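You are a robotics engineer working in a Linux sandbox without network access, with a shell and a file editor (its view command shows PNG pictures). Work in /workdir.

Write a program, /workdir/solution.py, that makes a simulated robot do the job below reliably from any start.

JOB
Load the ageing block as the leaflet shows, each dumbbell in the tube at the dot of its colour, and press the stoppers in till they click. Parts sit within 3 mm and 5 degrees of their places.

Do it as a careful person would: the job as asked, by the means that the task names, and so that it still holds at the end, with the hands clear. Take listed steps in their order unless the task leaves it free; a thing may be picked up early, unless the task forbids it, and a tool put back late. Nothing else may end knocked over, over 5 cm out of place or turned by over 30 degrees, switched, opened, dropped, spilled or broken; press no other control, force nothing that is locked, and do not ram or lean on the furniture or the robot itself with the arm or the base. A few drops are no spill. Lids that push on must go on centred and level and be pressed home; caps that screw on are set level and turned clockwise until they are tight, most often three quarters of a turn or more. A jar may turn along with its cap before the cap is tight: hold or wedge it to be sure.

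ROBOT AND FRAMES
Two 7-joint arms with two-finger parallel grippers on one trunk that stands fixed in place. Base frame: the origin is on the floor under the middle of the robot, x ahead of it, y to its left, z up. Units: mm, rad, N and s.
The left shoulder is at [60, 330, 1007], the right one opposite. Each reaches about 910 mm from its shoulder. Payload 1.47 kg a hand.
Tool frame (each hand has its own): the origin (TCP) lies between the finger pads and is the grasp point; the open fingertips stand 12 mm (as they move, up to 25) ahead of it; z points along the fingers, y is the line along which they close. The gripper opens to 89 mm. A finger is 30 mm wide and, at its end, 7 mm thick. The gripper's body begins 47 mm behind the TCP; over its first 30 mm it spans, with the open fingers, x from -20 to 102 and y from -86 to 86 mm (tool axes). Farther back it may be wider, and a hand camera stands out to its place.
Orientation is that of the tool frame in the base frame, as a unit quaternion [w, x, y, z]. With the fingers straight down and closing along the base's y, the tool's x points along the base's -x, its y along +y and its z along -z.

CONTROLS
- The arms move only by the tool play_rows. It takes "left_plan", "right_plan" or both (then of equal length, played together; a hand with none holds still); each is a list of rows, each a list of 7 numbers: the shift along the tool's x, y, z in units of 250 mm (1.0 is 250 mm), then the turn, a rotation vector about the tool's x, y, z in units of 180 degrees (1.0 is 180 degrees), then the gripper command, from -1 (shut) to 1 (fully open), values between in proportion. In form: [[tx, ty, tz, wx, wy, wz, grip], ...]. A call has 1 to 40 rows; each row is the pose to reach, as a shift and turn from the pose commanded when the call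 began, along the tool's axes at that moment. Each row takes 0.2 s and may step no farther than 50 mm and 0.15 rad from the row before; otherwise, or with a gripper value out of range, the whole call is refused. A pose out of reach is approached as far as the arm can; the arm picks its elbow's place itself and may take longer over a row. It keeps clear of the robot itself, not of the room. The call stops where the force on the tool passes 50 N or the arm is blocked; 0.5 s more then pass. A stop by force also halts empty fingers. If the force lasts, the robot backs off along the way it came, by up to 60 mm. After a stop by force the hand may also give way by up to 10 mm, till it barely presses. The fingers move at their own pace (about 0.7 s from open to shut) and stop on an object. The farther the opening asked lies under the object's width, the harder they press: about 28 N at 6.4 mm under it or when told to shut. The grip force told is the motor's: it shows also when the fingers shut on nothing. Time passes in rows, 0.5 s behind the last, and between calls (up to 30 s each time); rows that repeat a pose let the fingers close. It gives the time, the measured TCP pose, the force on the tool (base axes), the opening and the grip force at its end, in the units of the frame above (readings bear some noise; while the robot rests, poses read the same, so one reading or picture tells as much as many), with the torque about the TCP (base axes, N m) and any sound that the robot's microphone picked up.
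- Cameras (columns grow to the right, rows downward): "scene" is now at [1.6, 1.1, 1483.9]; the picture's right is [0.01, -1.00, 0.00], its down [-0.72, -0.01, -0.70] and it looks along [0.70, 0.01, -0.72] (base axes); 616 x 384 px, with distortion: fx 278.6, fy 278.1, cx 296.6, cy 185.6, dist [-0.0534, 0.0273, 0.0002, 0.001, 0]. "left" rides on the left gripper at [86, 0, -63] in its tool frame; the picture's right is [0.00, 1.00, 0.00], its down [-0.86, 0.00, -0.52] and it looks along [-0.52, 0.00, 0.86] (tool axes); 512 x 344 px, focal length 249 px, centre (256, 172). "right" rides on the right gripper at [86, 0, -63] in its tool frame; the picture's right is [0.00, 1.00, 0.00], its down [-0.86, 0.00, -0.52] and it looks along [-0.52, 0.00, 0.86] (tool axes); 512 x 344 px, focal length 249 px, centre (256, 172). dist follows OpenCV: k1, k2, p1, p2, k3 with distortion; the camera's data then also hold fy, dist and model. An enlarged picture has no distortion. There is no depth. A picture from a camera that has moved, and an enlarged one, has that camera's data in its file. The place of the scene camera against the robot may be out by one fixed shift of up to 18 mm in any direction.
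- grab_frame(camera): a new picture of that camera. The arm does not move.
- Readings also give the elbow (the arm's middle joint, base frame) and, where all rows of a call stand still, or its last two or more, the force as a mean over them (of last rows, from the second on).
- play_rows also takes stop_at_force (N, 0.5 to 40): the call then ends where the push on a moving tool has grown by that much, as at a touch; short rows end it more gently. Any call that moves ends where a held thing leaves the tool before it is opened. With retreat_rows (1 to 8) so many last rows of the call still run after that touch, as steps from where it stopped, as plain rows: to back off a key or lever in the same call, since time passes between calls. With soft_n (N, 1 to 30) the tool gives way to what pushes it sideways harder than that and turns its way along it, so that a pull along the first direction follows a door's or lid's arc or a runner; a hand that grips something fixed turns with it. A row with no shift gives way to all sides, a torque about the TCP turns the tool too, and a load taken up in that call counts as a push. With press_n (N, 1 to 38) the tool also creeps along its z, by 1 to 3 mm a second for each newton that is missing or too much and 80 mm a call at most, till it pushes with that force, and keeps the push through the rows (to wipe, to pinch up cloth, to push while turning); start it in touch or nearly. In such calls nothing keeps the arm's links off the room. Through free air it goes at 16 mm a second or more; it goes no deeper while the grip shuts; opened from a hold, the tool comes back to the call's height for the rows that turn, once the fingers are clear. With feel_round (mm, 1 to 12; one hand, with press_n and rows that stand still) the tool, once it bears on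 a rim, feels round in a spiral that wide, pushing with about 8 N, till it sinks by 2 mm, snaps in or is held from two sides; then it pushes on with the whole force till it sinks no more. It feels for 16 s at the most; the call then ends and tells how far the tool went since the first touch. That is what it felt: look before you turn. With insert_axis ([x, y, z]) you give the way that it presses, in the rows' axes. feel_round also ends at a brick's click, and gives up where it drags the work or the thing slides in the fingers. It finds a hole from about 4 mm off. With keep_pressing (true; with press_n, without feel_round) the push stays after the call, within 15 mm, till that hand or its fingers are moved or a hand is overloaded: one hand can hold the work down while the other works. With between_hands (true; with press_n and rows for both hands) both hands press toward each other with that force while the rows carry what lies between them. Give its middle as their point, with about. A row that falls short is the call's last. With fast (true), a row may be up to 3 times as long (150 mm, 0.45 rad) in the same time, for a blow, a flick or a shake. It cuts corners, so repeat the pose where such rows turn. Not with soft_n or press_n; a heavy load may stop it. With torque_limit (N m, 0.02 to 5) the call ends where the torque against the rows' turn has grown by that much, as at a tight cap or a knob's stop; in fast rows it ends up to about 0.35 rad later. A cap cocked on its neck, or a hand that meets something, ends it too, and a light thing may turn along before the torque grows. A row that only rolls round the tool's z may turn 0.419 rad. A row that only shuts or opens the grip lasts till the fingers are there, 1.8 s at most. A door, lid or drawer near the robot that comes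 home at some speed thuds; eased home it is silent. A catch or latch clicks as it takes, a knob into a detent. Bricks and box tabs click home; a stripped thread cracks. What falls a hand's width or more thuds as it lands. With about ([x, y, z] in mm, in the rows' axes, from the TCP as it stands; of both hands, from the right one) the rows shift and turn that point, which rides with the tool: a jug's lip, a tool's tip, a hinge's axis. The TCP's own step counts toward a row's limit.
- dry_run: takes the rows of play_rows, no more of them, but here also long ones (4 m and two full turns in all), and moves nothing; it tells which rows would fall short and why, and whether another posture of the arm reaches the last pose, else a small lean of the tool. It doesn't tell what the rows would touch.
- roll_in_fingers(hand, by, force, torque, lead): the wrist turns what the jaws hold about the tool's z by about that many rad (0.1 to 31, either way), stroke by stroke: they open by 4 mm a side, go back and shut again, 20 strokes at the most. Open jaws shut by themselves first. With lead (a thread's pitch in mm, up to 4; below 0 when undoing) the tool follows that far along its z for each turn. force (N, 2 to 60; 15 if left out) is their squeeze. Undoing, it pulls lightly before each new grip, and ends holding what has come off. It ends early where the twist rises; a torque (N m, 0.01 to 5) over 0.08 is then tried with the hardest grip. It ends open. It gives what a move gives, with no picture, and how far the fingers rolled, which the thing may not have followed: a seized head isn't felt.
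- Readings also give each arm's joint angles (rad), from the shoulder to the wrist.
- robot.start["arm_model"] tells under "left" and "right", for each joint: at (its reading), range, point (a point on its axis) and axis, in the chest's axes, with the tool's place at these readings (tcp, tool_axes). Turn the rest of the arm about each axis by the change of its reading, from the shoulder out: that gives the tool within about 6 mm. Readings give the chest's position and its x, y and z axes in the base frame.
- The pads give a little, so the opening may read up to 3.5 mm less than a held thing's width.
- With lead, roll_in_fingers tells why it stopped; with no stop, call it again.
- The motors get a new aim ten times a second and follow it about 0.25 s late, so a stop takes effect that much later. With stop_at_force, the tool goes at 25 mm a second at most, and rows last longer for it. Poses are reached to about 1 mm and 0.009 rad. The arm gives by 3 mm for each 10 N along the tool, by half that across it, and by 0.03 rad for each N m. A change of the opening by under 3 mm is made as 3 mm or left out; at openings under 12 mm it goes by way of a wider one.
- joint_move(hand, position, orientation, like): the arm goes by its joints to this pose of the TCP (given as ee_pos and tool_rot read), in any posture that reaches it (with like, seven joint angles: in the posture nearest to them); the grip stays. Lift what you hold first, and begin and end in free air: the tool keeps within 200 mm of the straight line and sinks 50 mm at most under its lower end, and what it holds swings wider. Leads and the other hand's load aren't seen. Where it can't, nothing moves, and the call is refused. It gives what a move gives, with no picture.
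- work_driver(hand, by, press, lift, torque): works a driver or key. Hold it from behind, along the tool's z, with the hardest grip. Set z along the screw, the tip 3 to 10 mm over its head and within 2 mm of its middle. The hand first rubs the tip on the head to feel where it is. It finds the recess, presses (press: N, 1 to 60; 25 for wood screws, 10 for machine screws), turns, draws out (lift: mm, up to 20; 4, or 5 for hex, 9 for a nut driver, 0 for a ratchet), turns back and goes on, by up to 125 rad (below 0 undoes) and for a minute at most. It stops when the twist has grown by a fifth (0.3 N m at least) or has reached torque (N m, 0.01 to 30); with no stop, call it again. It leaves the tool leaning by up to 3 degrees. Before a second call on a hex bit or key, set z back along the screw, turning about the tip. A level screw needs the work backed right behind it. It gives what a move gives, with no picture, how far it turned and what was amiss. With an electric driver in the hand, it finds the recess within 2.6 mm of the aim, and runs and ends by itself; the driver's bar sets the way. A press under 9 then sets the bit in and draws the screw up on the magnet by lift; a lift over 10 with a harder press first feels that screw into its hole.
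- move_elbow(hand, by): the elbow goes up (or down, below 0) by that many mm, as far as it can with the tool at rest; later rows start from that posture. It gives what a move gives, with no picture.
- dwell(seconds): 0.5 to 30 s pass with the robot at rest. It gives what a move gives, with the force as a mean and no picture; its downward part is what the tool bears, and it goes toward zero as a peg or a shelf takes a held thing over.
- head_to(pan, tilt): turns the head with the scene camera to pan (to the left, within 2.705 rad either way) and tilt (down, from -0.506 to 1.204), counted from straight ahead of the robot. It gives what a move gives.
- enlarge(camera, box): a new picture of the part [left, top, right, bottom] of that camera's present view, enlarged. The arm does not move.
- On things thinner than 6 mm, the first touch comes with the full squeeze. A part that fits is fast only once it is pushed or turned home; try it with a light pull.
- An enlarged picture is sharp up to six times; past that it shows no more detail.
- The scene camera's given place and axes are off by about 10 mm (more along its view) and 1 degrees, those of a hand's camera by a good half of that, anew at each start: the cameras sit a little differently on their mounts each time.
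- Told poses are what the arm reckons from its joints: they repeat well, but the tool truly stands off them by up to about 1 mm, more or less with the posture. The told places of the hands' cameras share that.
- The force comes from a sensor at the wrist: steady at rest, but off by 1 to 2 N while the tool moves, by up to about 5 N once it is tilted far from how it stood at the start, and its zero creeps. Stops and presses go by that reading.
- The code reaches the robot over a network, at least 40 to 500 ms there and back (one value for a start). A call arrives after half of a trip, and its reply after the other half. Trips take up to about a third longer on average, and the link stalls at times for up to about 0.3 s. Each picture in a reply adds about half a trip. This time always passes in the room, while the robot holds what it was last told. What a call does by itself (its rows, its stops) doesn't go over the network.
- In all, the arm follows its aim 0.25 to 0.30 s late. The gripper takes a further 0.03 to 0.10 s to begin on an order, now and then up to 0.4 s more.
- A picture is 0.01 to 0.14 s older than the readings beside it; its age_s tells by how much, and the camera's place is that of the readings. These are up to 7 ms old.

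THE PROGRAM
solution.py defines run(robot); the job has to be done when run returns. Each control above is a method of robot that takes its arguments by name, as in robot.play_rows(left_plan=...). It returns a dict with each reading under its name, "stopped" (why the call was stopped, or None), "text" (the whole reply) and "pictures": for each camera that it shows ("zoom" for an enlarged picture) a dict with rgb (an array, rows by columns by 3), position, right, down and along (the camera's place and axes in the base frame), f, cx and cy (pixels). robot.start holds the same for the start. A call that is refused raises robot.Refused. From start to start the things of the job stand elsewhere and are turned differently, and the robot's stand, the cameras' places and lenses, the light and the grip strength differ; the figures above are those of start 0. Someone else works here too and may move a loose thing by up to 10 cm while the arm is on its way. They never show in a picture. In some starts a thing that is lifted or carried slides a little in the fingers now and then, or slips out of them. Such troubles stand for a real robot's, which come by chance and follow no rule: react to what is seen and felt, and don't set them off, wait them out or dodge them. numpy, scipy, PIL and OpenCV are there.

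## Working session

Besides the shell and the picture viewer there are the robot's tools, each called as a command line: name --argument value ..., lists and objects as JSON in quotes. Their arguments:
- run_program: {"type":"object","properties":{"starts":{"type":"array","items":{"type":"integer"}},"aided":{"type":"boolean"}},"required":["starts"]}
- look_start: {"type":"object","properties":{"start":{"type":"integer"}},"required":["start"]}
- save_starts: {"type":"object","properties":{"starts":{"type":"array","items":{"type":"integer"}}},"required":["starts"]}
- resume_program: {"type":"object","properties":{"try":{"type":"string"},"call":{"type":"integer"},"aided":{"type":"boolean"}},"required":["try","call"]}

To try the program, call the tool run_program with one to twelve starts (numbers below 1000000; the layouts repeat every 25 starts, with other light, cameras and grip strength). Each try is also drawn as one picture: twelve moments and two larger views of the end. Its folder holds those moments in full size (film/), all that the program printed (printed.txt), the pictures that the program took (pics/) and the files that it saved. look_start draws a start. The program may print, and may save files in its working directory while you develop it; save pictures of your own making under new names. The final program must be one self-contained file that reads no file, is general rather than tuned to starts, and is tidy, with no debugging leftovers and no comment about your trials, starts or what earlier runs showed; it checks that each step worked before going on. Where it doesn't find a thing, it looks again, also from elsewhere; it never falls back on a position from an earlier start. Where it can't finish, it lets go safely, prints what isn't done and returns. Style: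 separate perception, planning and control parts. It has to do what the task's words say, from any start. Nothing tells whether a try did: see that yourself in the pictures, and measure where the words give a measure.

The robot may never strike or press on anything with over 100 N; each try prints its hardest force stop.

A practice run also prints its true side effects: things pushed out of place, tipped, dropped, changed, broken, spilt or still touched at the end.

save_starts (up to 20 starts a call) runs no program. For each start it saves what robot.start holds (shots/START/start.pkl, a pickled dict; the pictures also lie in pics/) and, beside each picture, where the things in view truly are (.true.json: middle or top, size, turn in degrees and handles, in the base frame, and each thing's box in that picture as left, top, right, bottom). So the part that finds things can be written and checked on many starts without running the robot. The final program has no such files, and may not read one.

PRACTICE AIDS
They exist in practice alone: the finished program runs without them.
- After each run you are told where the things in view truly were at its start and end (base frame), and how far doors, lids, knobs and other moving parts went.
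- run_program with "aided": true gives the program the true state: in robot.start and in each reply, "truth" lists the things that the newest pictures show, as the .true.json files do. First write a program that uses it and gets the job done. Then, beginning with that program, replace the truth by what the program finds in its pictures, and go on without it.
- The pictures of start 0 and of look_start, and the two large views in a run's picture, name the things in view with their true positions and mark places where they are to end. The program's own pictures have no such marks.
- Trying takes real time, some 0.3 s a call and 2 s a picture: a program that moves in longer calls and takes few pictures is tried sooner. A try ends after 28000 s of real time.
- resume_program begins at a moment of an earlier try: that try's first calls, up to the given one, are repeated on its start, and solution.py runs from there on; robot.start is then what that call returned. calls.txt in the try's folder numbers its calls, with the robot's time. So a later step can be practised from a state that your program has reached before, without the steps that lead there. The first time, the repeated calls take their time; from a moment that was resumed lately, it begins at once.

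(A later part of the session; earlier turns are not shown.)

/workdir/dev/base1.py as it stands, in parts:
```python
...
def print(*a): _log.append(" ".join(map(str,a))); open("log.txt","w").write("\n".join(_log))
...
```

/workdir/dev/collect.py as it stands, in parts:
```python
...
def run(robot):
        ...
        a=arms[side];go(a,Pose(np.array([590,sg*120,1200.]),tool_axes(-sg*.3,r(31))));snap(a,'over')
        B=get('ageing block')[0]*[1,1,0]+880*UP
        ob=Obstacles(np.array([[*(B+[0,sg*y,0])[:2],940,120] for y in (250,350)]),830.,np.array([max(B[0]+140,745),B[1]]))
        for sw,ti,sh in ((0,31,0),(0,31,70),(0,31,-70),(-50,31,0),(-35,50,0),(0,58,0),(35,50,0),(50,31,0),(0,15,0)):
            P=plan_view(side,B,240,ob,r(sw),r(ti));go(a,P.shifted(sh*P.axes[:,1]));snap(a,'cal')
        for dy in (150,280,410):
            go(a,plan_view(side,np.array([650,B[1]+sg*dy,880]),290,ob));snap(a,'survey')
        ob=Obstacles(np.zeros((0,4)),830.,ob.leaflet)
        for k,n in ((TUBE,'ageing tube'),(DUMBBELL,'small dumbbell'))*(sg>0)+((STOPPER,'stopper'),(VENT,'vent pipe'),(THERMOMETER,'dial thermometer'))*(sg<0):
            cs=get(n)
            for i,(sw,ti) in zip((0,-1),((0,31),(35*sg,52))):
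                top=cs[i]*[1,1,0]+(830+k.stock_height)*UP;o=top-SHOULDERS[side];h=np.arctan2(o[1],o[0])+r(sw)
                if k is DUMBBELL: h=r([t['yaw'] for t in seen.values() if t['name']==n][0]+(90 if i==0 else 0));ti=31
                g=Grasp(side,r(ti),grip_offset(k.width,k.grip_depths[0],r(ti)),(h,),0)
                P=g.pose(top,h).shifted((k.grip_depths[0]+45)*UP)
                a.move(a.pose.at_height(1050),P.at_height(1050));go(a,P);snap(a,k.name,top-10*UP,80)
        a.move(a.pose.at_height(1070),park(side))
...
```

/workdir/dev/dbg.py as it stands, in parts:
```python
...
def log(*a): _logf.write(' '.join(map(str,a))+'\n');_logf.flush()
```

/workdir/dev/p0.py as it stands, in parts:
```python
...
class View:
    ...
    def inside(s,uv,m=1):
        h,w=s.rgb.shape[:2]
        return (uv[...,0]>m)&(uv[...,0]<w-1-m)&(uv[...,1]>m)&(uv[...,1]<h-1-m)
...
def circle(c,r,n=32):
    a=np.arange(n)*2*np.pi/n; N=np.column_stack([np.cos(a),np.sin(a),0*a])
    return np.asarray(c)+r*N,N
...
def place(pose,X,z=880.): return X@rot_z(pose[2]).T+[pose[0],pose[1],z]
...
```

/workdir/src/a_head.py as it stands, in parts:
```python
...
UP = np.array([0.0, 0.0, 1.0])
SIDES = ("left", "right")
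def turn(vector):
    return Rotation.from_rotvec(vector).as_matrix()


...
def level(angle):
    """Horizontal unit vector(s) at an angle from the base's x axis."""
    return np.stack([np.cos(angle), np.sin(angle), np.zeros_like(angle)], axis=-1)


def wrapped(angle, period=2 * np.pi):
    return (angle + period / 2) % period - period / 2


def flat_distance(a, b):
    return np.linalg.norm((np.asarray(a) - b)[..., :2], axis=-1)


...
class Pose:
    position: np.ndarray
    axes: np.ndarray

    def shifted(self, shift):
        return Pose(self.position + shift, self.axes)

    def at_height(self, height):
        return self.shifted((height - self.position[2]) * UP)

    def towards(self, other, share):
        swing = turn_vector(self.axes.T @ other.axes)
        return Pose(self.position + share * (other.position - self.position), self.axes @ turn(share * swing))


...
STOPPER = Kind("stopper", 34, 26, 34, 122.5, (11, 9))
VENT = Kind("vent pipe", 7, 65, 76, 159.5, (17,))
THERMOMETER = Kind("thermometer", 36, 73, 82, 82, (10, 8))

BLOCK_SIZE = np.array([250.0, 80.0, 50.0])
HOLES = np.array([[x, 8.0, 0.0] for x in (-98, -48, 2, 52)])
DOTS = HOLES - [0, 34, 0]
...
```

```bash
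cd /workdir && cat > src/b_see.py <<'E'


# ---------------------------------------------------------------- perception

class View:
    """A picture, with the told place of its camera put right by a shift and a turn in the camera's axes."""

    def __init__(self, picture, correction=np.zeros(6)):
        self.rgb = np.asarray(picture["rgb"], np.float32)
        self.tones = np.log(self.rgb + 20)
        self.focal, self.centre = picture["f"], np.array([picture["cx"], picture["cy"]]) - 0.5
        axes = Rotation.from_matrix(np.column_stack([picture["right"], picture["down"], picture["along"]]))
        self.told = Pose(np.array(picture["position"], float), axes.as_matrix())
        self.correct(correction)

    def correct(self, correction):
        self.position = self.told.position + self.told.axes @ correction[:3]
        self.axes = self.told.axes @ turn(correction[3:])

    def project(self, points):
        seen = (points - self.position) @ self.axes
        return seen[..., :2] / np.maximum(seen[..., 2:], 1) * self.focal + self.centre

    def shows(self, pixels, margin=2):
        return ((pixels > margin) & (pixels < np.array(self.rgb.shape[1::-1]) - 1 - margin)).all(-1)

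    def sample(self, image, pixels):
        return cv2.remap(image, pixels.astype(np.float32), None, cv2.INTER_LINEAR, borderMode=cv2.BORDER_REPLICATE)

    def colour(self, points):
        return np.median(self.sample(self.rgb, self.project(points)[None])[0], axis=0)

    def edge_map(self, centre, half, step):
        """Edge directions (as doubled angles) on a level square round the centre, fading where edges are weak."""
        ticks = np.arange(-half, half + 1) * step
        pixels = self.project(centre + np.stack(np.broadcast_arrays(ticks[:, None], ticks[None], 0.0), -1))
        coarseness = step * self.focal / max(self.position[2] - centre[2], 50)
        plan = self.sample(cv2.GaussianBlur(self.tones, (0, 0), max(0.6 * coarseness, 0.6)), pixels)
        slope = cv2.Scharr(plan, -1, 0, 1, scale=1 / 32) + 1j * cv2.Scharr(plan, -1, 1, 0, scale=1 / 32)
        power = (abs(slope) ** 2).mean(-1)
        around = cv2.GaussianBlur(power, (0, 0), 1.5)
        doubled = (slope ** 2).mean(-1) / (0.5 * (power + around) + FAINT_EDGE ** 2) * self.shows(pixels)
        return np.dstack([doubled.real, doubled.imag]).astype(np.float32)

    def edges(self, shape, reach):
        """For each point of a shape the nearest clear edge across it: its pixel, its normal and if there is one."""
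        pixels = self.project(shape.points)
        tangent = self.project(shape.points + 0.5 * np.cross(UP, shape.normals)) - pixels
        tangent /= np.linalg.norm(tangent, axis=1, keepdims=True) + 1e-9
        normal = tangent @ [[0, -1], [1, 0]]
        normal *= np.sign((normal * (self.project(shape.points + 0.5 * shape.normals) - pixels)).sum(1))[:, None]
        ticks = np.arange(-int(reach) - 4, int(reach) + 4.1, 0.5)
        lines = pixels[:, None] + normal[:, None] * ticks[:, None]
        profile = np.mean([self.sample(self.rgb, lines + tangent[:, None] * k) for k in (-1.5, 0, 1.5)], 0)
        slope = ndimage.gaussian_filter1d(profile, 2, axis=1, order=1, mode="nearest") * 2
        rise = np.where(shape.bright[:, None], -slope.mean(2), np.sqrt((slope ** 2).mean(2)))
        peaks = (rise >= np.roll(rise, 1, 1)) & (rise > np.roll(rise, -1, 1)) & (abs(ticks) <= reach) & (rise > 1)
        best = np.argmax(peaks * rise * np.exp(-(ticks / reach) ** 2), 1).clip(1, len(ticks) - 2)
        before, at, after = (rise[np.arange(len(best)), best + k] for k in (-1, 0, 1))
        offset = ticks[best] + 0.25 * (before - after) / np.minimum(before - 2 * at + after, -1e-6)
        return pixels + normal * offset[:, None], normal, peaks.any(1) & self.shows(pixels, reach + 2)


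@dataclass(frozen=True)
class Shape:
    """Level outlines as points with outward normals; `bright` marks those that are brighter inside."""
    points: np.ndarray
    normals: np.ndarray
    bright: np.ndarray

    def __add__(self, other):
        return Shape(*map(np.concatenate, zip(vars(self).values(), vars(other).values())))

    def at(self, place, growth=0.0):
        """The shape at a place (x, y, z, yaw), its outlines moved outward by the growth."""
        spin = turn(place[3] * UP).T
        points = self.points + self.normals * np.reshape(growth, (-1, 1))
        return Shape(points @ spin + place[:3], self.normals @ spin, self.bright)


def rings(radius, centres=np.zeros(3), count=36, bright=False):
    normals = level(np.arange(count) * 2 * np.pi / count)
    points = (np.reshape(centres, (-1, 1, 3)) + radius * normals).reshape(-1, 3)
    return Shape(points, np.resize(normals, points.shape), np.full(len(points), bright))


def boxes(length, width, centres=np.zeros(3), spacing=5.0, bright=False):
    points, normals = [], []
    for side, (out, along) in enumerate([(length, width), (width, length)] * 2):
        normal, count = level(side * np.pi / 2), max(int(along / spacing), 1)
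        ticks = (np.arange(count) - (count - 1) / 2) * along / (count + 1)
        points += list(normal * out / 2 + np.cross(UP, normal) * ticks[:, None])
        normals += [normal] * count
    points = (np.reshape(centres, (-1, 1, 3)) + points).reshape(-1, 3)
    return Shape(points, np.resize(normals, points.shape), np.full(len(points), bright))


def search(view, shape, centre, span, step, yaws=(0.0,)):
    """The place within a span of the centre where the shape meets most edges, and the share that it meets."""
    size = int(np.linalg.norm(shape.points[:, :2], axis=1).max() / step) + 2
    moves = int(span / step) + 1
    layers = {height: view.edge_map(centre + height * UP, size + moves, step) for height in set(shape.points[:, 2])}
    best = (-np.inf, None)
    for yaw in yaws:
        turned, score = shape.at(np.array([0, 0, 0, yaw])), 0
        cells = np.round(turned.points[:, :2] / step).astype(int) + size
        doubled = level(2 * np.arctan2(turned.normals[:, 1], turned.normals[:, 0]))[:, :2]
        for height, edge_map in layers.items():
            pattern, own = np.zeros((2 * size + 1, 2 * size + 1, 2), np.float32), shape.points[:, 2] == height
            np.add.at(pattern, tuple(cells[own].T), doubled[own])
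            score = score + cv2.matchTemplate(edge_map, pattern, cv2.TM_CCORR) / len(cells)
        if score.max() > best[0]:
            shift = (np.array(np.unravel_index(score.argmax(), score.shape)) - moves) * step
            best = score.max(), np.array([*(centre[:2] + shift), centre[2], yaw])
    return best[1], best[0]


def edge_misses(view, shape, edges):
    pixels, normals, found = edges
    return ((view.project(shape.points) - pixels) * normals).sum(1)[found]


def refine(view, shape, place, rise=0.05, swing=0.05):
    """Fits the shape to the edges near it; `rise` and `swing` tell how free its height and its yaw are."""
    start = state = np.r_[place, 0.0]
    for reach in (5, 3, 2):
        edges = view.edges(shape.at(state, state[4]), reach)

        def misses(trial):
            return np.r_[edge_misses(view, shape.at(trial, trial[4]), edges),
                         (trial - start) / [20, 20, rise, swing, 0.3] * 0.3]

        fit = least_squares(misses, state, loss="cauchy", f_scale=reach / 4, x_scale=[1, 1, 1, 0.01, 1])
        state = fit.x
    return state[:4], (abs(fit.fun[:-5]) < 1).sum() / len(shape.points)


def calibrate(views, places):
    """From several views of the block: the correction of the camera's mount, the block's place and the misfit."""
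    edges = [view.edges(BLOCK_FACE.at(place), 2.5) for view, place in zip(views, places)]
    start = np.r_[np.zeros(6), places[0], 0, 0, np.zeros(6 * len(views))]
    spread = np.r_[[6] * 3, [0.012] * 3, 50, 50, 30, 1, 1, 1, np.tile([0.25] * 3 + [0.0007] * 3, len(views))]

    def misses(state):
        face, parts = BLOCK_FACE.at(state[6:10], np.where(BLOCK_FACE.bright, *state[10:12])), []
        for view, found, wobble in zip(views, edges, state[12:].reshape(-1, 6)):
            view.correct(state[:6] + wobble)
            parts.append(edge_misses(view, face, found))
        return np.concatenate(parts + [(state - start) / spread * 0.6])

    fit = least_squares(misses, start, loss="soft_l1", x_scale=spread)
    fit = least_squares(misses, fit.x, loss="cauchy", f_scale=0.7, x_scale=spread)
    return fit.x[:6], fit.x[6:10], np.median(abs(fit.fun[:-len(start)]))


FAINT_EDGE = 0.012
BLOCK_FACE = boxes(250, 80, bright=True) + rings(9, DOTS, 24)
BLOCK = BLOCK_FACE + rings(16.3, HOLES, 24)
E
cat > dev/lib.py <<'E'
import pickle,glob,sys,time
for f in ('a_head','b_see'): exec(open(f'/workdir/src/{f}.py').read())
np.set_printoptions(precision=2,suppress=True,linewidth=220)
def load(d): return pickle.load(open(d+'/data.pkl','rb'))
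def tr(T,n): return sorted([t for t in T if t['name']==n and t['centre'][1]<620],key=lambda t:-t['centre'][1])
def draw(view,shape,sc=2,col=(0,255,0),im=None):
    if im is None: im=cv2.resize(view.rgb[...,::-1].astype('u1'),None,fx=sc,fy=sc,interpolation=cv2.INTER_CUBIC)
    for p in view.project(shape.points): cv2.circle(im,tuple(int(round(v)) for v in (p+.5)*sc-.5),1 if sc>1 else 0,col,-1)
    return im
def sheet(ims,cols,name='pics/s.png'):
    ims=list(ims)
    while len(ims)%cols: ims.append(ims[0]*0)
    cv2.imwrite('/workdir/'+name,np.vstack([np.hstack(ims[i:i+cols]) for i in range(0,len(ims),cols)]))
E
cat > dev/t1.py <<'E'
exec(open('dev/lib.py').read())
out={}
for d in sorted(glob.glob('runs/017*')):
    S,T=load(d);B=tr(T,'ageing block')[0]
    for side in SIDES:
        ss=[s for s in S if s['side']==side]
        t0=time.time()
        v=View(ss[0]['pic']);p,sc=search(v,BLOCK,np.array([640,0,880.]),260,3,np.radians(np.arange(0,360,3)))
        t1=time.time()
        vs=[];ps=[];q=[]
        for s in ss[1:10]:
            v=View(s['pic']);pp,s2=search(v,BLOCK,p[:3],25,1.5,p[3]+np.radians(np.arange(-4,5,1.)));pp,g=refine(v,BLOCK_FACE,pp,rise=10)
            vs.append(v);ps.append(pp);q.append((s2,g))
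        t2=time.time()
        c,pl,m=calibrate(vs,ps);out[d,side]=c,pl
        print(d[-7:],side,'%.2f'%sc,np.min(q,0),c[:3],c[3:]*1e3,pl[:3]-[*B['centre'][:2],880],'%.1f %.2f'%(wrapped(np.degrees(pl[3])-B['yaw'],360),m),'t %.1f %.1f %.1f'%(t1-t0,t2-t1,time.time()-t2))
pickle.dump(out,open('dev/cal.pkl','wb'))
E
python3 dev/t1.py
```

```text
start10 left 1.10 [1.08 0.87] [ 0.59 -0.72  4.41] [-3.2  -9.57  4.87] [-0.43 -0.46 -1.02] 0.2 0.08 t 0.6 0.5 0.4
start10 right 1.17 [1.17 0.97] [-0.61 -2.66  2.29] [-2.35 -5.78 -5.96] [-0.71 -1.66  0.56] 0.2 0.07 t 0.6 0.5 0.5
start11 left 1.06 [1.05 0.93] [-0.22  2.5  -2.05] [ 5.81 11.82 -2.21] [-0.38 -0.43 -0.29] 0.2 0.09 t 0.6 0.5 0.5
start11 right 1.13 [1.08 0.92] [-4.81  2.75 -2.95] [-0.75  9.02 -5.21] [-0.23  1.45  0.97] 0.2 0.09 t 0.6 0.5 0.5
start25 left 1.04 [1.13 0.93] [-0.11 -1.55  2.54] [ 2.05 -0.07  3.92] [ 0.    0.67 -0.24] 0.4 0.10 t 0.6 0.5 0.4
start25 right 1.05 [0.83 0.91] [ 0.41 -1.66  4.4 ] [ 8.34 11.13 -0.89] [-0.59  1.24  3.23] 0.3 0.10 t 0.7 0.6 0.6
start26 left 0.90 [0.45 0.89] [ -1.09   2.31 -17.23] [1.86 9.54 5.62] [0.22 1.42 0.09] -0.2 0.08 t 0.7 0.6 0.4
start26 right 0.90 [0.79 0.95] [-1.55 -1.19 -8.49] [-4.88 -2.58  5.02] [-0.03  1.37  0.28] -0.2 0.10 t 0.6 0.6 0.4
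start27 left 1.08 [0.76 0.79] [ 6.41  2.18 -5.72] [15.52 -5.95  1.86] [-1.56  0.27 -0.66] 0.2 0.10 t 0.6 0.5 0.4
start27 right 1.02 [0.71 0.94] [ 2.18 -0.88 -8.07] [ 2.42 -8.6   4.57] [-2.06 -0.24  0.73] 0.3 0.11 t 0.6 0.5 0.4
start28 left 1.03 [0.99 0.94] [-1.23 -1.66  6.01] [-1.35  3.84 -1.35] [-0.23  1.27 -0.16] -0.1 0.08 t 0.6 0.5 0.4
start28 right 1.05 [0.97 0.93] [2.53 4.87 3.56] [ 3.17  9.62 -1.87] [-0.94  1.1   0.57] -0.1 0.09 t 0.6 0.5 0.5
start29 left 0.87 [1.05 0.92] [5.19 3.16 2.22] [-1.53 -6.35 -1.74] [-0.98  0.65 -1.56] 0.1 0.12 t 0.6 0.5 0.4
start29 right 1.06 [1.13 0.96] [ 2.97 -1.24  1.31] [6.2  5.01 7.2 ] [-2.16  0.56  0.87] 0.1 0.08 t 0.6 0.5 0.5
start32 left 1.11 [1.09 0.94] [-2.1  -0.19  2.27] [-11.7    7.3   -3.75] [-0.68 -0.58 -0.01] -0.3 0.07 t 0.6 0.5 0.4
start32 right 1.11 [1.03 0.93] [ 8.4   1.79 -2.15] [-3.03  7.88 -5.79] [-1.22  0.04  0.7 ] -0.2 0.09 t 0.6 0.5 0.5
start33 left 0.97 [0.68 0.93] [ 0.36  2.36 -6.43] [13.4  -9.77 -8.3 ] [ 0.    0.72 -1.28] -0.3 0.07 t 0.6 0.5 0.4
start33 right 1.07 [1.18 0.96] [-0.95 -2.06  1.12] [-1.67 -6.68  3.2 ] [ 1.5  -0.45  0.79] -0.3 0.07 t 0.6 0.5 0.5
```

```bash
cd /workdir && cat > dev/t2.py <<'E'
exec(open('dev/lib.py').read())
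cal=pickle.load(open('dev/cal.pkl','rb'))
def ortho(v,place,z,sc=3.4):
    xs=np.arange(-125*sc,125*sc)/sc;ys=np.arange(90*sc,-90*sc,-1)/sc
    P=np.stack(np.broadcast_arrays(xs[None],ys[:,None],z),-1)@turn(place[3]*UP).T+place[:3]
    im=v.sample(v.rgb,v.project(P))[...,::-1].astype('u1').copy()
    for x in range(-120,121,10):
        for y in range(-80,81,10): cv2.circle(im,(int((x+125)*sc),int((90-y)*sc)),1 if (x%50 or y%50) else 2,(0,255,255),-1)
    return im
ims=[]
for d,side,ks in (('runs/017_start32','left',(11,13)),('runs/017_start25','right',(28,33))):
    S,T=load(d);c,pl=cal[d,side]
    bs=tr(T,'parts board');print(bs)
    b=bs[0 if side=='left' else -1]
    v=View(S[ks[0]]['pic'],c)
    p,sc=search(v,boxes(220,160,8*UP),np.array([*b['centre'][:2],830.]),15,1,np.radians(b['yaw']+np.arange(-3,4)))
    p,g=refine(v,boxes(220,160,8*UP),p);print(p,g)
    for k in ks:
        v=View(S[k]['pic'],c)
        for z in ((8,33) if side=='left' else (8,38)): ims.append(ortho(v,p,z))
sheet(ims,2)
E
python3 dev/t2.py
```

```text
[{'name': 'parts board', 'centre': [694.0, 413.0, 845.0], 'size': [220.0, 160.0, 30.0], 'yaw': -78.0, 'tilt': 0, 'foot_top_z': [830.0, 860.0]}]
[694.02 412.47 830.    -1.37] 0.9144736842105263
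[{'name': 'parts board', 'centre': [666.0, 377.0, 845.0], 'size': [220.0, 160.0, 30.0], 'yaw': -95.0, 'tilt': 0, 'foot_top_z': [830.0, 860.0]}, {'name': 'parts board', 'centre': [633.0, -139.0, 850.0], 'size': [220.0, 160.0, 40.0], 'yaw': -78.0, 'tilt': 0, 'foot_top_z': [830.0, 870.0]}]
[ 633.46 -136.63  830.02   -1.36] 0.9342105263157895
```

View /workdir/pics/s.png

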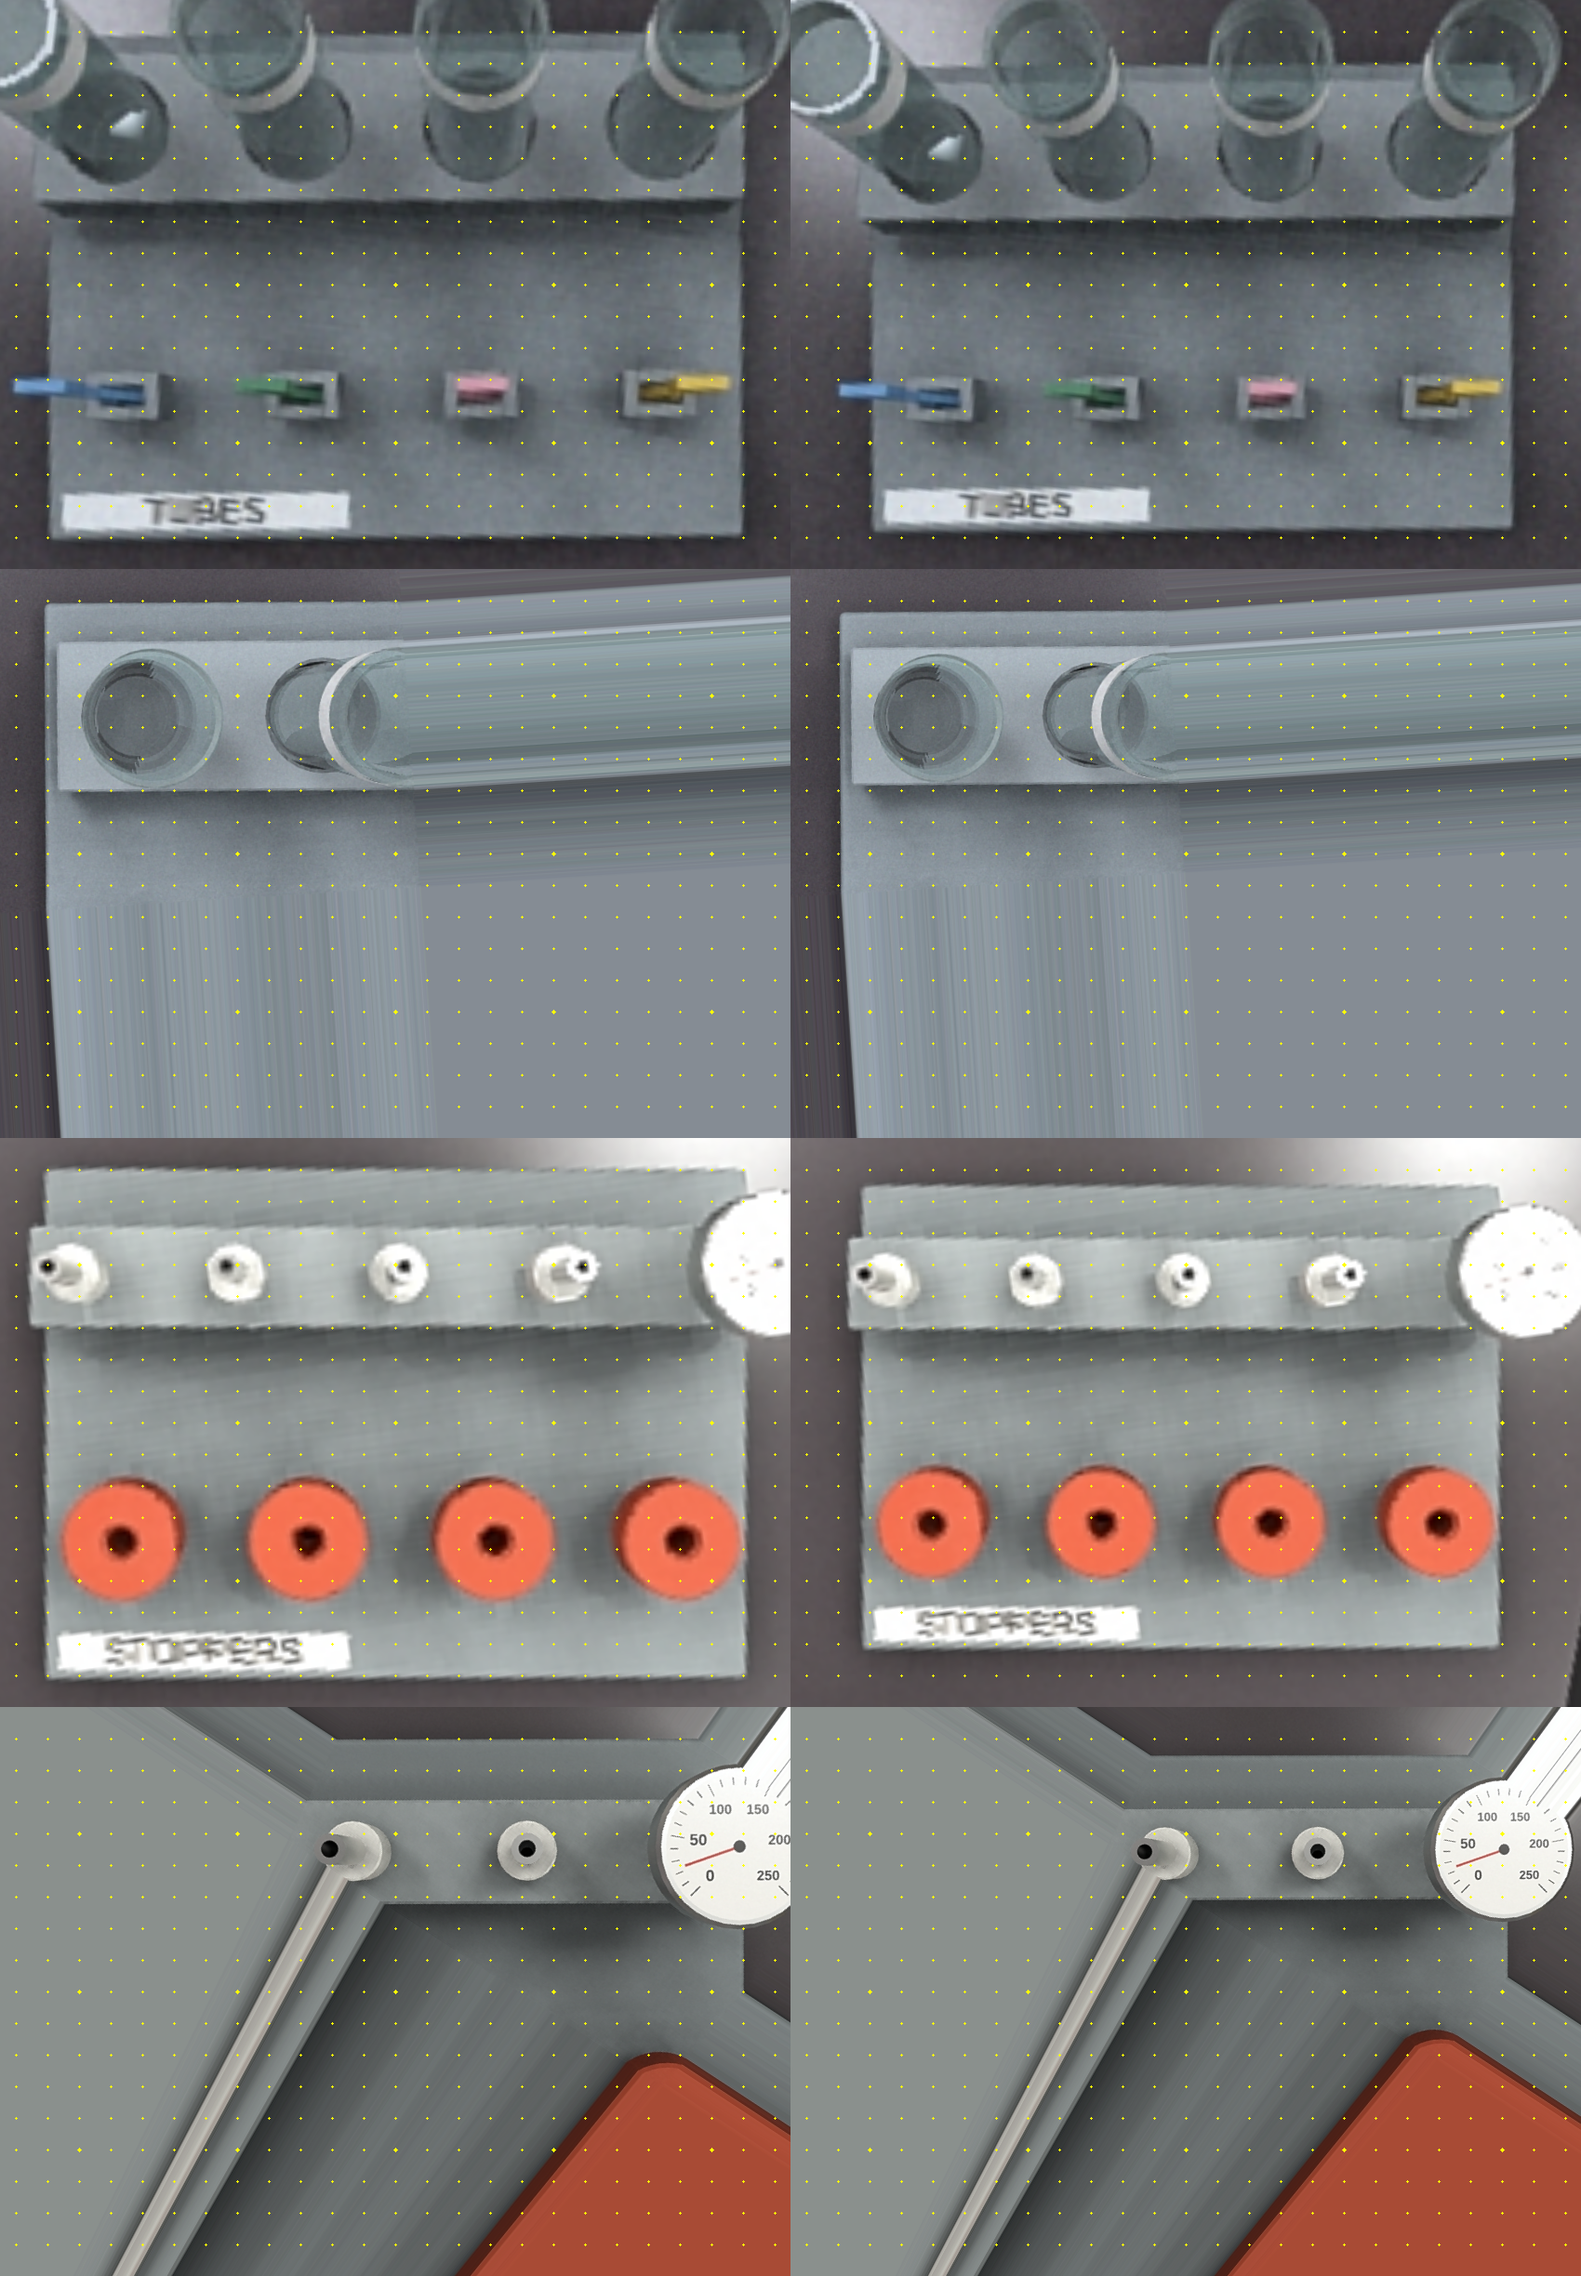

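```bash
cd /workdir && cat > dev/t3.py <<'E'
exec(open('dev/lib.py').read())
cal=pickle.load(open('dev/cal.pkl','rb'))
A=lambda *a:np.array(a,float)
BOARD=boxes(220,160,8*UP)+boxes(90,11,A(-60,-71.5,8))
def fitgeo(items,make,x0):
    x=np.array(x0,float)
    for reach in (3,2):
        E=[v.edges(make(x).at(p),reach*max(1,v.focal/400)) for v,p in items]
        f=lambda x:np.concatenate([edge_misses(v,make(x).at(p),e)*250/v.focal for (v,p),e in zip(items,E)]+[(x-x0)*.05])
        r=least_squares(f,x,loss='cauchy',f_scale=.4);x=r.x
    return x,np.median(abs(r.fun))
IT={'left':[],'right':[]}
for d in sorted(glob.glob('runs/017*')):
    S,T=load(d)
    for side,k in (('left',11),('right',28)):
        c,pl=cal[d,side];n='ageing tube' if side=='left' else 'vent pipe'
        ts=np.array([t['centre'] for t in tr(T,n)]);u=ts[-1]-ts[0];yaw=np.arctan2(u[1],u[0])
        cen=ts.mean(0)-44.5*level(yaw+np.pi/2)+(22*level(yaw) if side=='right' else 0);cen[2]=pl[2]-50
        for kk in (k-1,k,k+1):
            v=View(S[kk]['pic'],c)
            p,sc=search(v,BOARD,cen,8,1,yaw+np.radians(np.arange(-2,3)));p,g=refine(v,BOARD,p)
            if g>.7: IT[side].append((v,p))
print(len(IT['left']),len(IT['right']))
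def bx(L,W,c,n=(30,6)):
    s=boxes(n[0]*5+.1,n[1]*5+.1);P=s.points/[n[0]*5+.1,n[1]*5+.1,1]*[L,W,0]
    c=np.reshape(c,(-1,1,3));P=(P+c).reshape(-1,3)
    return Shape(P,np.resize(s.normals,P.shape),np.zeros(len(P),bool))
print('label',fitgeo(IT['left']+IT['right'],lambda x:bx(x[0],x[1],x[2:5],(18,2)),[90,11,-60,-71.5,8]))
print('board',fitgeo(IT['left']+IT['right'],lambda x:bx(x[0],x[1],x[2:5],(40,30)),[220,160,0,0,8]))
print('rackbar',fitgeo(IT['left'],lambda x:bx(x[0],x[1],x[2:5]),[210,43,0,44,30]))
print('traybar',fitgeo(IT['right'],lambda x:bx(x[0],x[1],x[2:5]),[208,28,0,44.5,40]))
R4=lambda s,y,z:A(*[[k*s,y,z] for k in (-1.5,-.5,.5,1.5)])
print('holders',fitgeo(IT['left'],lambda x:bx(x[0],x[1],R4(*x[2:5]),(4,2)),[21,13,54,-34.5,23]))
print('dumb',fitgeo(IT['left'],lambda x:bx(x[0],x[1],R4(*x[2:5]),(3,1)),[12.3,3,54,-34.5,83]))
print('stop',fitgeo(IT['right'],lambda x:rings(x[0],R4(*x[1:4])),[17,54,-31.5,34]))
print('bore',fitgeo(IT['right'],lambda x:rings(x[0],R4(*x[1:4])),[4,54,-31.5,34]))
print('collar',fitgeo(IT['right'],lambda x:rings(x[0],R4(*x[1:4])+[x[4],0,0]),[7.5,44,44.5,53,-22]))
print('tubehole',fitgeo(IT['left'],lambda x:rings(x[0],R4(*x[1:4])),[16.5,54,44,30]))
E
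python3 dev/t3.py
```

```text
20 23
label (array([ 90.58,  13.46, -59.98, -72.02,   8.92]), np.float64(0.250476832856152))
board (array([219.79, 159.17,  -0.02,   0.12,   8.21]), np.float64(0.3709375700586706))
rackbar (array([209.39,  43.67,  -0.2 ,  43.77,  31.23]), np.float64(0.2568458040219761))
traybar (array([210.22,  27.98,  -0.12,  43.69,  41.6 ]), np.float64(0.2805363776284679))
holders (array([ 21.59,  13.96,  53.96, -35.27,  24.94]), np.float64(0.1701722427873462))
dumb (array([ 12.48,   3.31,  53.91, -35.24,  83.99]), np.float64(0.27103459231636134))
stop (array([ 16.78,  54.15, -32.15,  34.63]), np.float64(0.21504479957982442))
bore (array([  3.81,  54.13, -32.06,  33.98]), np.float64(0.2193305358290759))
collar (array([  7.57,  44.08,  43.96,  54.94, -24.15]), np.float64(0.3208726046568062))
tubehole (array([16.68, 54.03, 43.77, 30.97]), np.float64(0.328683435147426))
```

```bash
cd /workdir && cat >> src/b_see.py <<'E'
BOARD = boxes(220, 160, 8 * UP) + boxes(90.5, 13, [-60, -72, 8])
RACK = BOARD + boxes(210, 44, [0, 44, 30.5]) + boxes(21.5, 14, DUMBBELL.slots + 24.5 * UP, 3)
TRAY = BOARD + boxes(210, 28, [0, 44, 41]) + rings(17, STOPPER.slots + 34 * UP, 16)
TOPS = {TUBE: rings(15, count=60) + rings(13, count=60),
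        DUMBBELL: boxes(12.4, 3.1, spacing=0.6),
        STOPPER: rings(16.8, count=48) + rings(4, count=24),
        VENT: rings(3.5, count=24) + rings(1.8, count=24) + rings(7.5, -22 * UP, 24),
        THERMOMETER: rings(16.5, count=60, bright=True) + rings(1.2, count=12)}
E
python3 - <<'E'
p='/workdir/src/a_head.py';s=open(p).read()
a=s.index('@dataclass(frozen=True)\nclass Kind');b=s.index('BLOCK_SIZE')
s=s[:a]+'''def row(xs, y):
    return np.array([[x, y, 0.0] for x in xs])


@dataclass(frozen=True, eq=False)
class Kind:
    """Sizes of one kind of part; heights are those of its top over the bench, slots lie in its board's axes."""
    name: str
    width: float
    length: float
    stock_height: float
    placed_height: float
    grip_depths: tuple
    slots: np.ndarray


TUBE = Kind("tube", 30, 100, 108, 108, (30, 22, 16), row((-81, -27, 27, 81), 44))
DUMBBELL = Kind("dumbbell", 12.3, 75, 83, 86.5, (8,), row((-81, -27, 27, 81), -35))
STOPPER = Kind("stopper", 34, 26, 34, 122.5, (11, 9), row((-81, -27, 27, 81), -32))
VENT = Kind("vent pipe", 7, 65, 76, 159.5, (17,), row((-90, -46, -2, 42), 44))
THERMOMETER = Kind("thermometer", 36, 73, 82, 82, (10, 8), row((86,), 44))

'''+s[b:]
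open(p,'w').write(s)
E
cat > dev/t4.py <<'E'
exec(open('dev/lib.py').read())
cal=pickle.load(open('dev/cal.pkl','rb'))
K={k.name:k for k in TOPS}
ims=[]
for d in sorted(glob.glob('runs/017*')):
    S,T=load(d)
    for side,k,sh,other in (('left',11,RACK,TRAY),('right',28,TRAY,RACK)):
        c,pl=cal[d,side];bench=830.
        t0=time.time();o=[]
        for kk in (k-1,k,k+1):
            v=View(S[kk]['pic'],c);cen=np.array([650,pl[1]+(280 if side=='left' else -280),bench])
            yaws=np.radians(np.arange(-150,-29,2.))
            p,sc=search(v,sh,cen,200,2.5,yaws);p2,sc2=search(v,other,cen,200,2.5,yaws);p,g=refine(v,sh,p)
            o.append((sc,sc2,g,p))
        P=max(o,key=lambda x:x[0])[3]
        print(d[-7:],side,[('%.2f/%.2f g%.2f d%.1f'%(*x[:3],flat_distance(x[3],P))) for x in o],'t%.1f'%(time.time()-t0))
        for s in S:
            if s['side']==side and s['tag'] in K:
                kd=K[s['tag']];v=View(s['pic'],c)
                nom=kd.slots@turn(P[3]*UP).T+P[:3]+kd.stock_height*UP;nom=nom[flat_distance(nom,s['X']).argmin()]
                p,sc=search(v,TOPS[kd],nom,12,.4,P[3]+np.radians([-3,0,3] if kd is DUMBBELL else [0]))
                q,g=refine(v,TOPS[kd],p,swing=.05 if kd is DUMBBELL else .001)
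                print('    %-12s %.2f %.2f'%(kd.name,sc,g),(q[:2]-p[:2]),'nom',q[:2]-nom[:2],'true',q[:2]-s['X'][:2],'%.1f'%np.degrees(q[3]-P[3]))
                if kd.name in sys.argv[1:]: ims.append(draw(v,TOPS[kd].at(q),1))
if ims: sheet(ims,4)
E
python3 dev/t4.py tube > /tmp/o.txt; grep -v "^ " /tmp/o.txt; grep "^ " /tmp/o.txt | sort -s -k1,1 | awk 'NR%2==1 || /tube/' | cut -c1-100
```

```text
start10 left ['0.66/0.52 g0.71 d0.0', '0.92/0.68 g0.95 d0.0', '0.82/0.67 g0.88 d0.4'] t6.7
start10 right ['0.91/0.59 g0.91 d0.9', '0.98/0.58 g0.92 d0.3', '1.01/0.69 g0.92 d0.0'] t6.6
start11 left ['0.77/0.57 g0.85 d0.3', '0.83/0.60 g0.88 d0.0', '0.70/0.51 g0.83 d0.3'] t6.5
start11 right ['0.68/0.50 g0.65 d0.3', '0.95/0.63 g0.84 d0.2', '1.03/0.62 g0.87 d0.0'] t6.6
start25 left ['0.80/0.63 g0.87 d0.3', '0.81/0.59 g0.87 d0.0', '0.57/0.42 g0.74 d0.1'] t6.5
start25 right ['0.96/0.69 g0.82 d0.4', '1.10/0.74 g0.93 d0.0', '1.05/0.70 g0.93 d0.5'] t6.3
start26 left ['0.73/0.62 g0.84 d0.1', '0.97/0.73 g0.91 d0.0', '0.86/0.66 g0.77 d0.2'] t6.3
start26 right ['0.89/0.59 g0.82 d0.3', '1.07/0.71 g0.94 d0.0', '0.99/0.59 g0.89 d0.1'] t6.6
start27 left ['0.59/0.45 g0.75 d0.0', '0.86/0.70 g0.90 d0.0', '0.80/0.67 g0.85 d0.2'] t6.5
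start27 right ['0.97/0.66 g0.87 d0.6', '1.09/0.68 g0.91 d0.0', '1.02/0.69 g0.89 d0.4'] t6.4
start28 left ['0.69/0.49 g0.82 d0.1', '0.88/0.66 g0.89 d0.0', '0.73/0.55 g0.85 d0.0'] t6.3
start28 right ['0.96/0.61 g0.90 d0.0', '0.95/0.57 g0.90 d0.3', '0.89/0.56 g0.87 d0.6'] t6.3
start29 left ['0.72/0.54 g0.80 d0.5', '0.76/0.55 g0.90 d0.4', '0.77/0.50 g0.89 d0.0'] t6.2
start29 right ['0.90/0.62 g0.85 d0.1', '1.05/0.69 g0.93 d0.0', '0.89/0.56 g0.79 d0.4'] t6.6
start32 left ['0.68/0.47 g0.81 d0.5', '0.78/0.54 g0.90 d0.5', '0.83/0.59 g0.90 d0.0'] t6.5
start32 right ['0.92/0.62 g0.82 d0.5', '1.12/0.76 g0.92 d0.0', '0.93/0.60 g0.78 d0.2'] t6.4
start33 left ['0.62/0.42 g0.79 d0.5', '0.91/0.67 g0.92 d0.0', '0.85/0.70 g0.87 d0.3'] t6.4
start33 right ['0.91/0.64 g0.87 d0.3', '1.03/0.63 g0.91 d0.2', '1.06/0.74 g0.92 d0.0'] t6.3
    dumbbell     1.25 0.92 [ 0.15 -0.02] nom [ 0.15 -0.02] true [-0.26 -0.58] -0.0
    dumbbell     1.24 0.98 [-0.07 -0.1 ] nom [-0.87  0.7 ] true [-0.18 -0.33] -0.2
    dumbbell     1.24 1.00 [ 0.17 -0.05] nom [-0.63 -0.05] true [-0.98  0.63] 0.0
    dumbbell     1.26 1.00 [0.02 0.05] nom [-0.38 -0.35] true [-0.48  1.25] -0.1
    dumbbell     1.24 1.00 [ 0.14 -0.27] nom [-0.66  0.13] true [-2.02  0.61] 0.0
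    dumbbell     1.28 1.00 [ 0.06 -0.08] nom [-0.34  0.32] true [-0.62  1.55] -0.0
    dumbbell     1.24 0.90 [0.05 0.16] nom [0.05 0.96] true [-1.72  0.83] -0.3
    dumbbell     1.24 1.00 [0.16 0.09] nom [-1.04 -0.31] true [-0.2  -0.99] -0.1
    dumbbell     1.25 1.00 [-0.06 -0.09] nom [-0.46 -0.09] true [ 0.13 -0.02] -0.2
    stopper      1.19 1.00 [0.51 0.12] nom [ 0.11 -0.28] true [ 0.07 -1.8 ] 0.0
    stopper      1.14 1.00 [0.85 0.23] nom [0.45 1.03] true [0.5  1.35] -0.0
    stopper      1.06 1.00 [0.71 0.19] nom [ 0.31 -0.21] true [0.09 1.54] -0.0
    stopper      1.07 1.00 [0.6  0.55] nom [0.6  0.55] true [-0.08  1.74] 0.0
    stopper      1.04 1.00 [0.85 0.15] nom [1.25 0.15] true [-1.18 -0.36] 0.0
    stopper      1.10 1.00 [0.68 0.32] nom [0.68 0.72] true [-0.1  1.3] 0.0
    stopper      1.18 1.00 [0.79 0.15] nom [0.39 0.15] true [-1.16  0.36] -0.0
    stopper      1.20 1.00 [0.77 0.02] nom [0.37 0.42] true [-0.34  0.45] 0.0
    stopper      1.20 0.99 [0.3 0.1] nom [0.3 0.5] true [ 1.81 -0.85] 0.0
    thermometer  0.96 0.83 [-0.01  0.26] nom [-0.81 -2.14] true [-1.37 -2.39] 0.0
    thermometer  1.15 0.83 [ 0.15 -0.06] nom [ 0.15 -1.26] true [0.51 0.5 ] 0.0
    thermometer  1.10 0.83 [0.07 0.13] nom [ 0.07 -2.67] true [-0.35  0.09] -0.0
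    thermometer  1.14 0.83 [-0.04 -0.01] nom [ 0.76 -1.61] true [0.16 0.19] -0.0
    thermometer  1.14 0.83 [0.2  0.07] nom [ 0.2  -1.93] true [-2.59 -0.78] 0.0
    thermometer  1.12 0.83 [-0.05  0.34] nom [-0.05 -1.26] true [-1.06  0.61] 0.0
    thermometer  1.12 0.83 [-0.15  0.14] nom [ 0.25 -1.86] true [-1.29 -0.8 ] 0.0
    thermometer  1.14 0.83 [-0.15 -0.  ] nom [-0.55 -1.6 ] true [-1.59 -1.07] -0.0
    thermometer  1.04 0.83 [0.17 0.18] nom [-0.23 -1.42] true [ 1.09 -0.99] 0.0
    tube         0.83 0.67 [-0.4  -0.31] nom [-0.   -0.31] true [-0.63 -1.  ] -0.0
    tube         0.78 0.69 [-0.12 -0.15] nom [ 0.68 -0.15] true [ 0.09 -0.39] -0.0
    tube         0.65 0.45 [0.03 0.07] nom [-0.37  3.27] true [0.32 1.83] 0.0
    tube         0.69 0.72 [-0.03 -0.21] nom [-0.43  0.99] true [ 0.47 -0.45] 0.0
    tube         0.80 0.61 [-0.01  0.08] nom [-0.41  0.08] true [-0.06  0.9 ] 0.0
    tube         0.85 0.62 [0.07 0.06] nom [-0.33 -0.34] true [-0.06  0.09] -0.0
    tube         0.77 0.67 [0.24 0.02] nom [0.64 0.02] true [0.53 1.11] -0.0
    tube         0.64 0.60 [0.26 0.39] nom [-0.54 -0.01] true [-0.68  1.08] 0.0
    tube         0.85 0.54 [-0.12  0.05] nom [-0.12  0.05] true [-0.98  0.43] 0.0
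    tube         0.77 0.68 [ 0.08 -0.05] nom [-0.32 -0.05] true [-1.93  0.35] 0.0
    tube         0.78 0.62 [-0.25 -0.05] nom [-0.25 -0.05] true [-0.87  0.98] -0.0
    tube         0.77 0.62 [ 0.29 -0.31] nom [-0.11 -0.31] true [-0.52  1.39] -0.0
    tube         0.79 0.74 [-0.23 -0.04] nom [0.17 0.76] true [-1.62  0.75] 0.0
    tube         0.71 0.56 [0.08 0.08] nom [1.68 0.88] true [0.87 0.11] -0.0
    tube         0.70 0.68 [ 0.04 -0.31] nom [-0.76  0.09] true [-0.51 -0.81] -0.0
    tube         0.72 0.58 [ 0.46 -0.13] nom [-0.74 -0.13] true [-0.11 -0.75] 0.0
    tube         0.85 0.62 [-0.09 -0.1 ] nom [0.31 0.3 ] true [1.11 0.09] 0.0
    tube         0.83 0.78 [0.26 0.09] nom [0.26 0.49] true [ 0.34 -0.05] 0.0
    vent pipe    0.98 0.97 [0.11 0.16] nom [-0.29 -0.24] true [-1.04 -1.96] -0.0
    vent pipe    0.89 0.90 [-0.1  -0.16] nom [-0.5   0.64] true [0.06 0.86] -0.0
    vent pipe    0.99 0.92 [-0.04  0.14] nom [-0.84 -0.66] true [-0.72  1.06] -0.0
    vent pipe    0.99 0.88 [-0.06 -0.14] nom [-0.46  0.26] true [-0.68  1.65] 0.0
    vent pipe    0.87 0.81 [-0.18  0.09] nom [ 0.22 -0.31] true [-1.95 -0.25] 0.0
    vent pipe    0.94 0.83 [ 0.11 -0.17] nom [-0.29  0.63] true [-1.66  1.25] -0.0
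    vent pipe    1.01 0.92 [-0.23  0.01] nom [-0.63  0.01] true [-1.98  0.27] -0.0
    vent pipe    0.95 0.81 [-0.24  0.15] nom [-0.64  0.15] true [-1.83  0.55] -0.0
    vent pipe    1.03 0.90 [-0.03 -0.04] nom [-0.43  0.76] true [ 1.12 -0.95] -0.0
```

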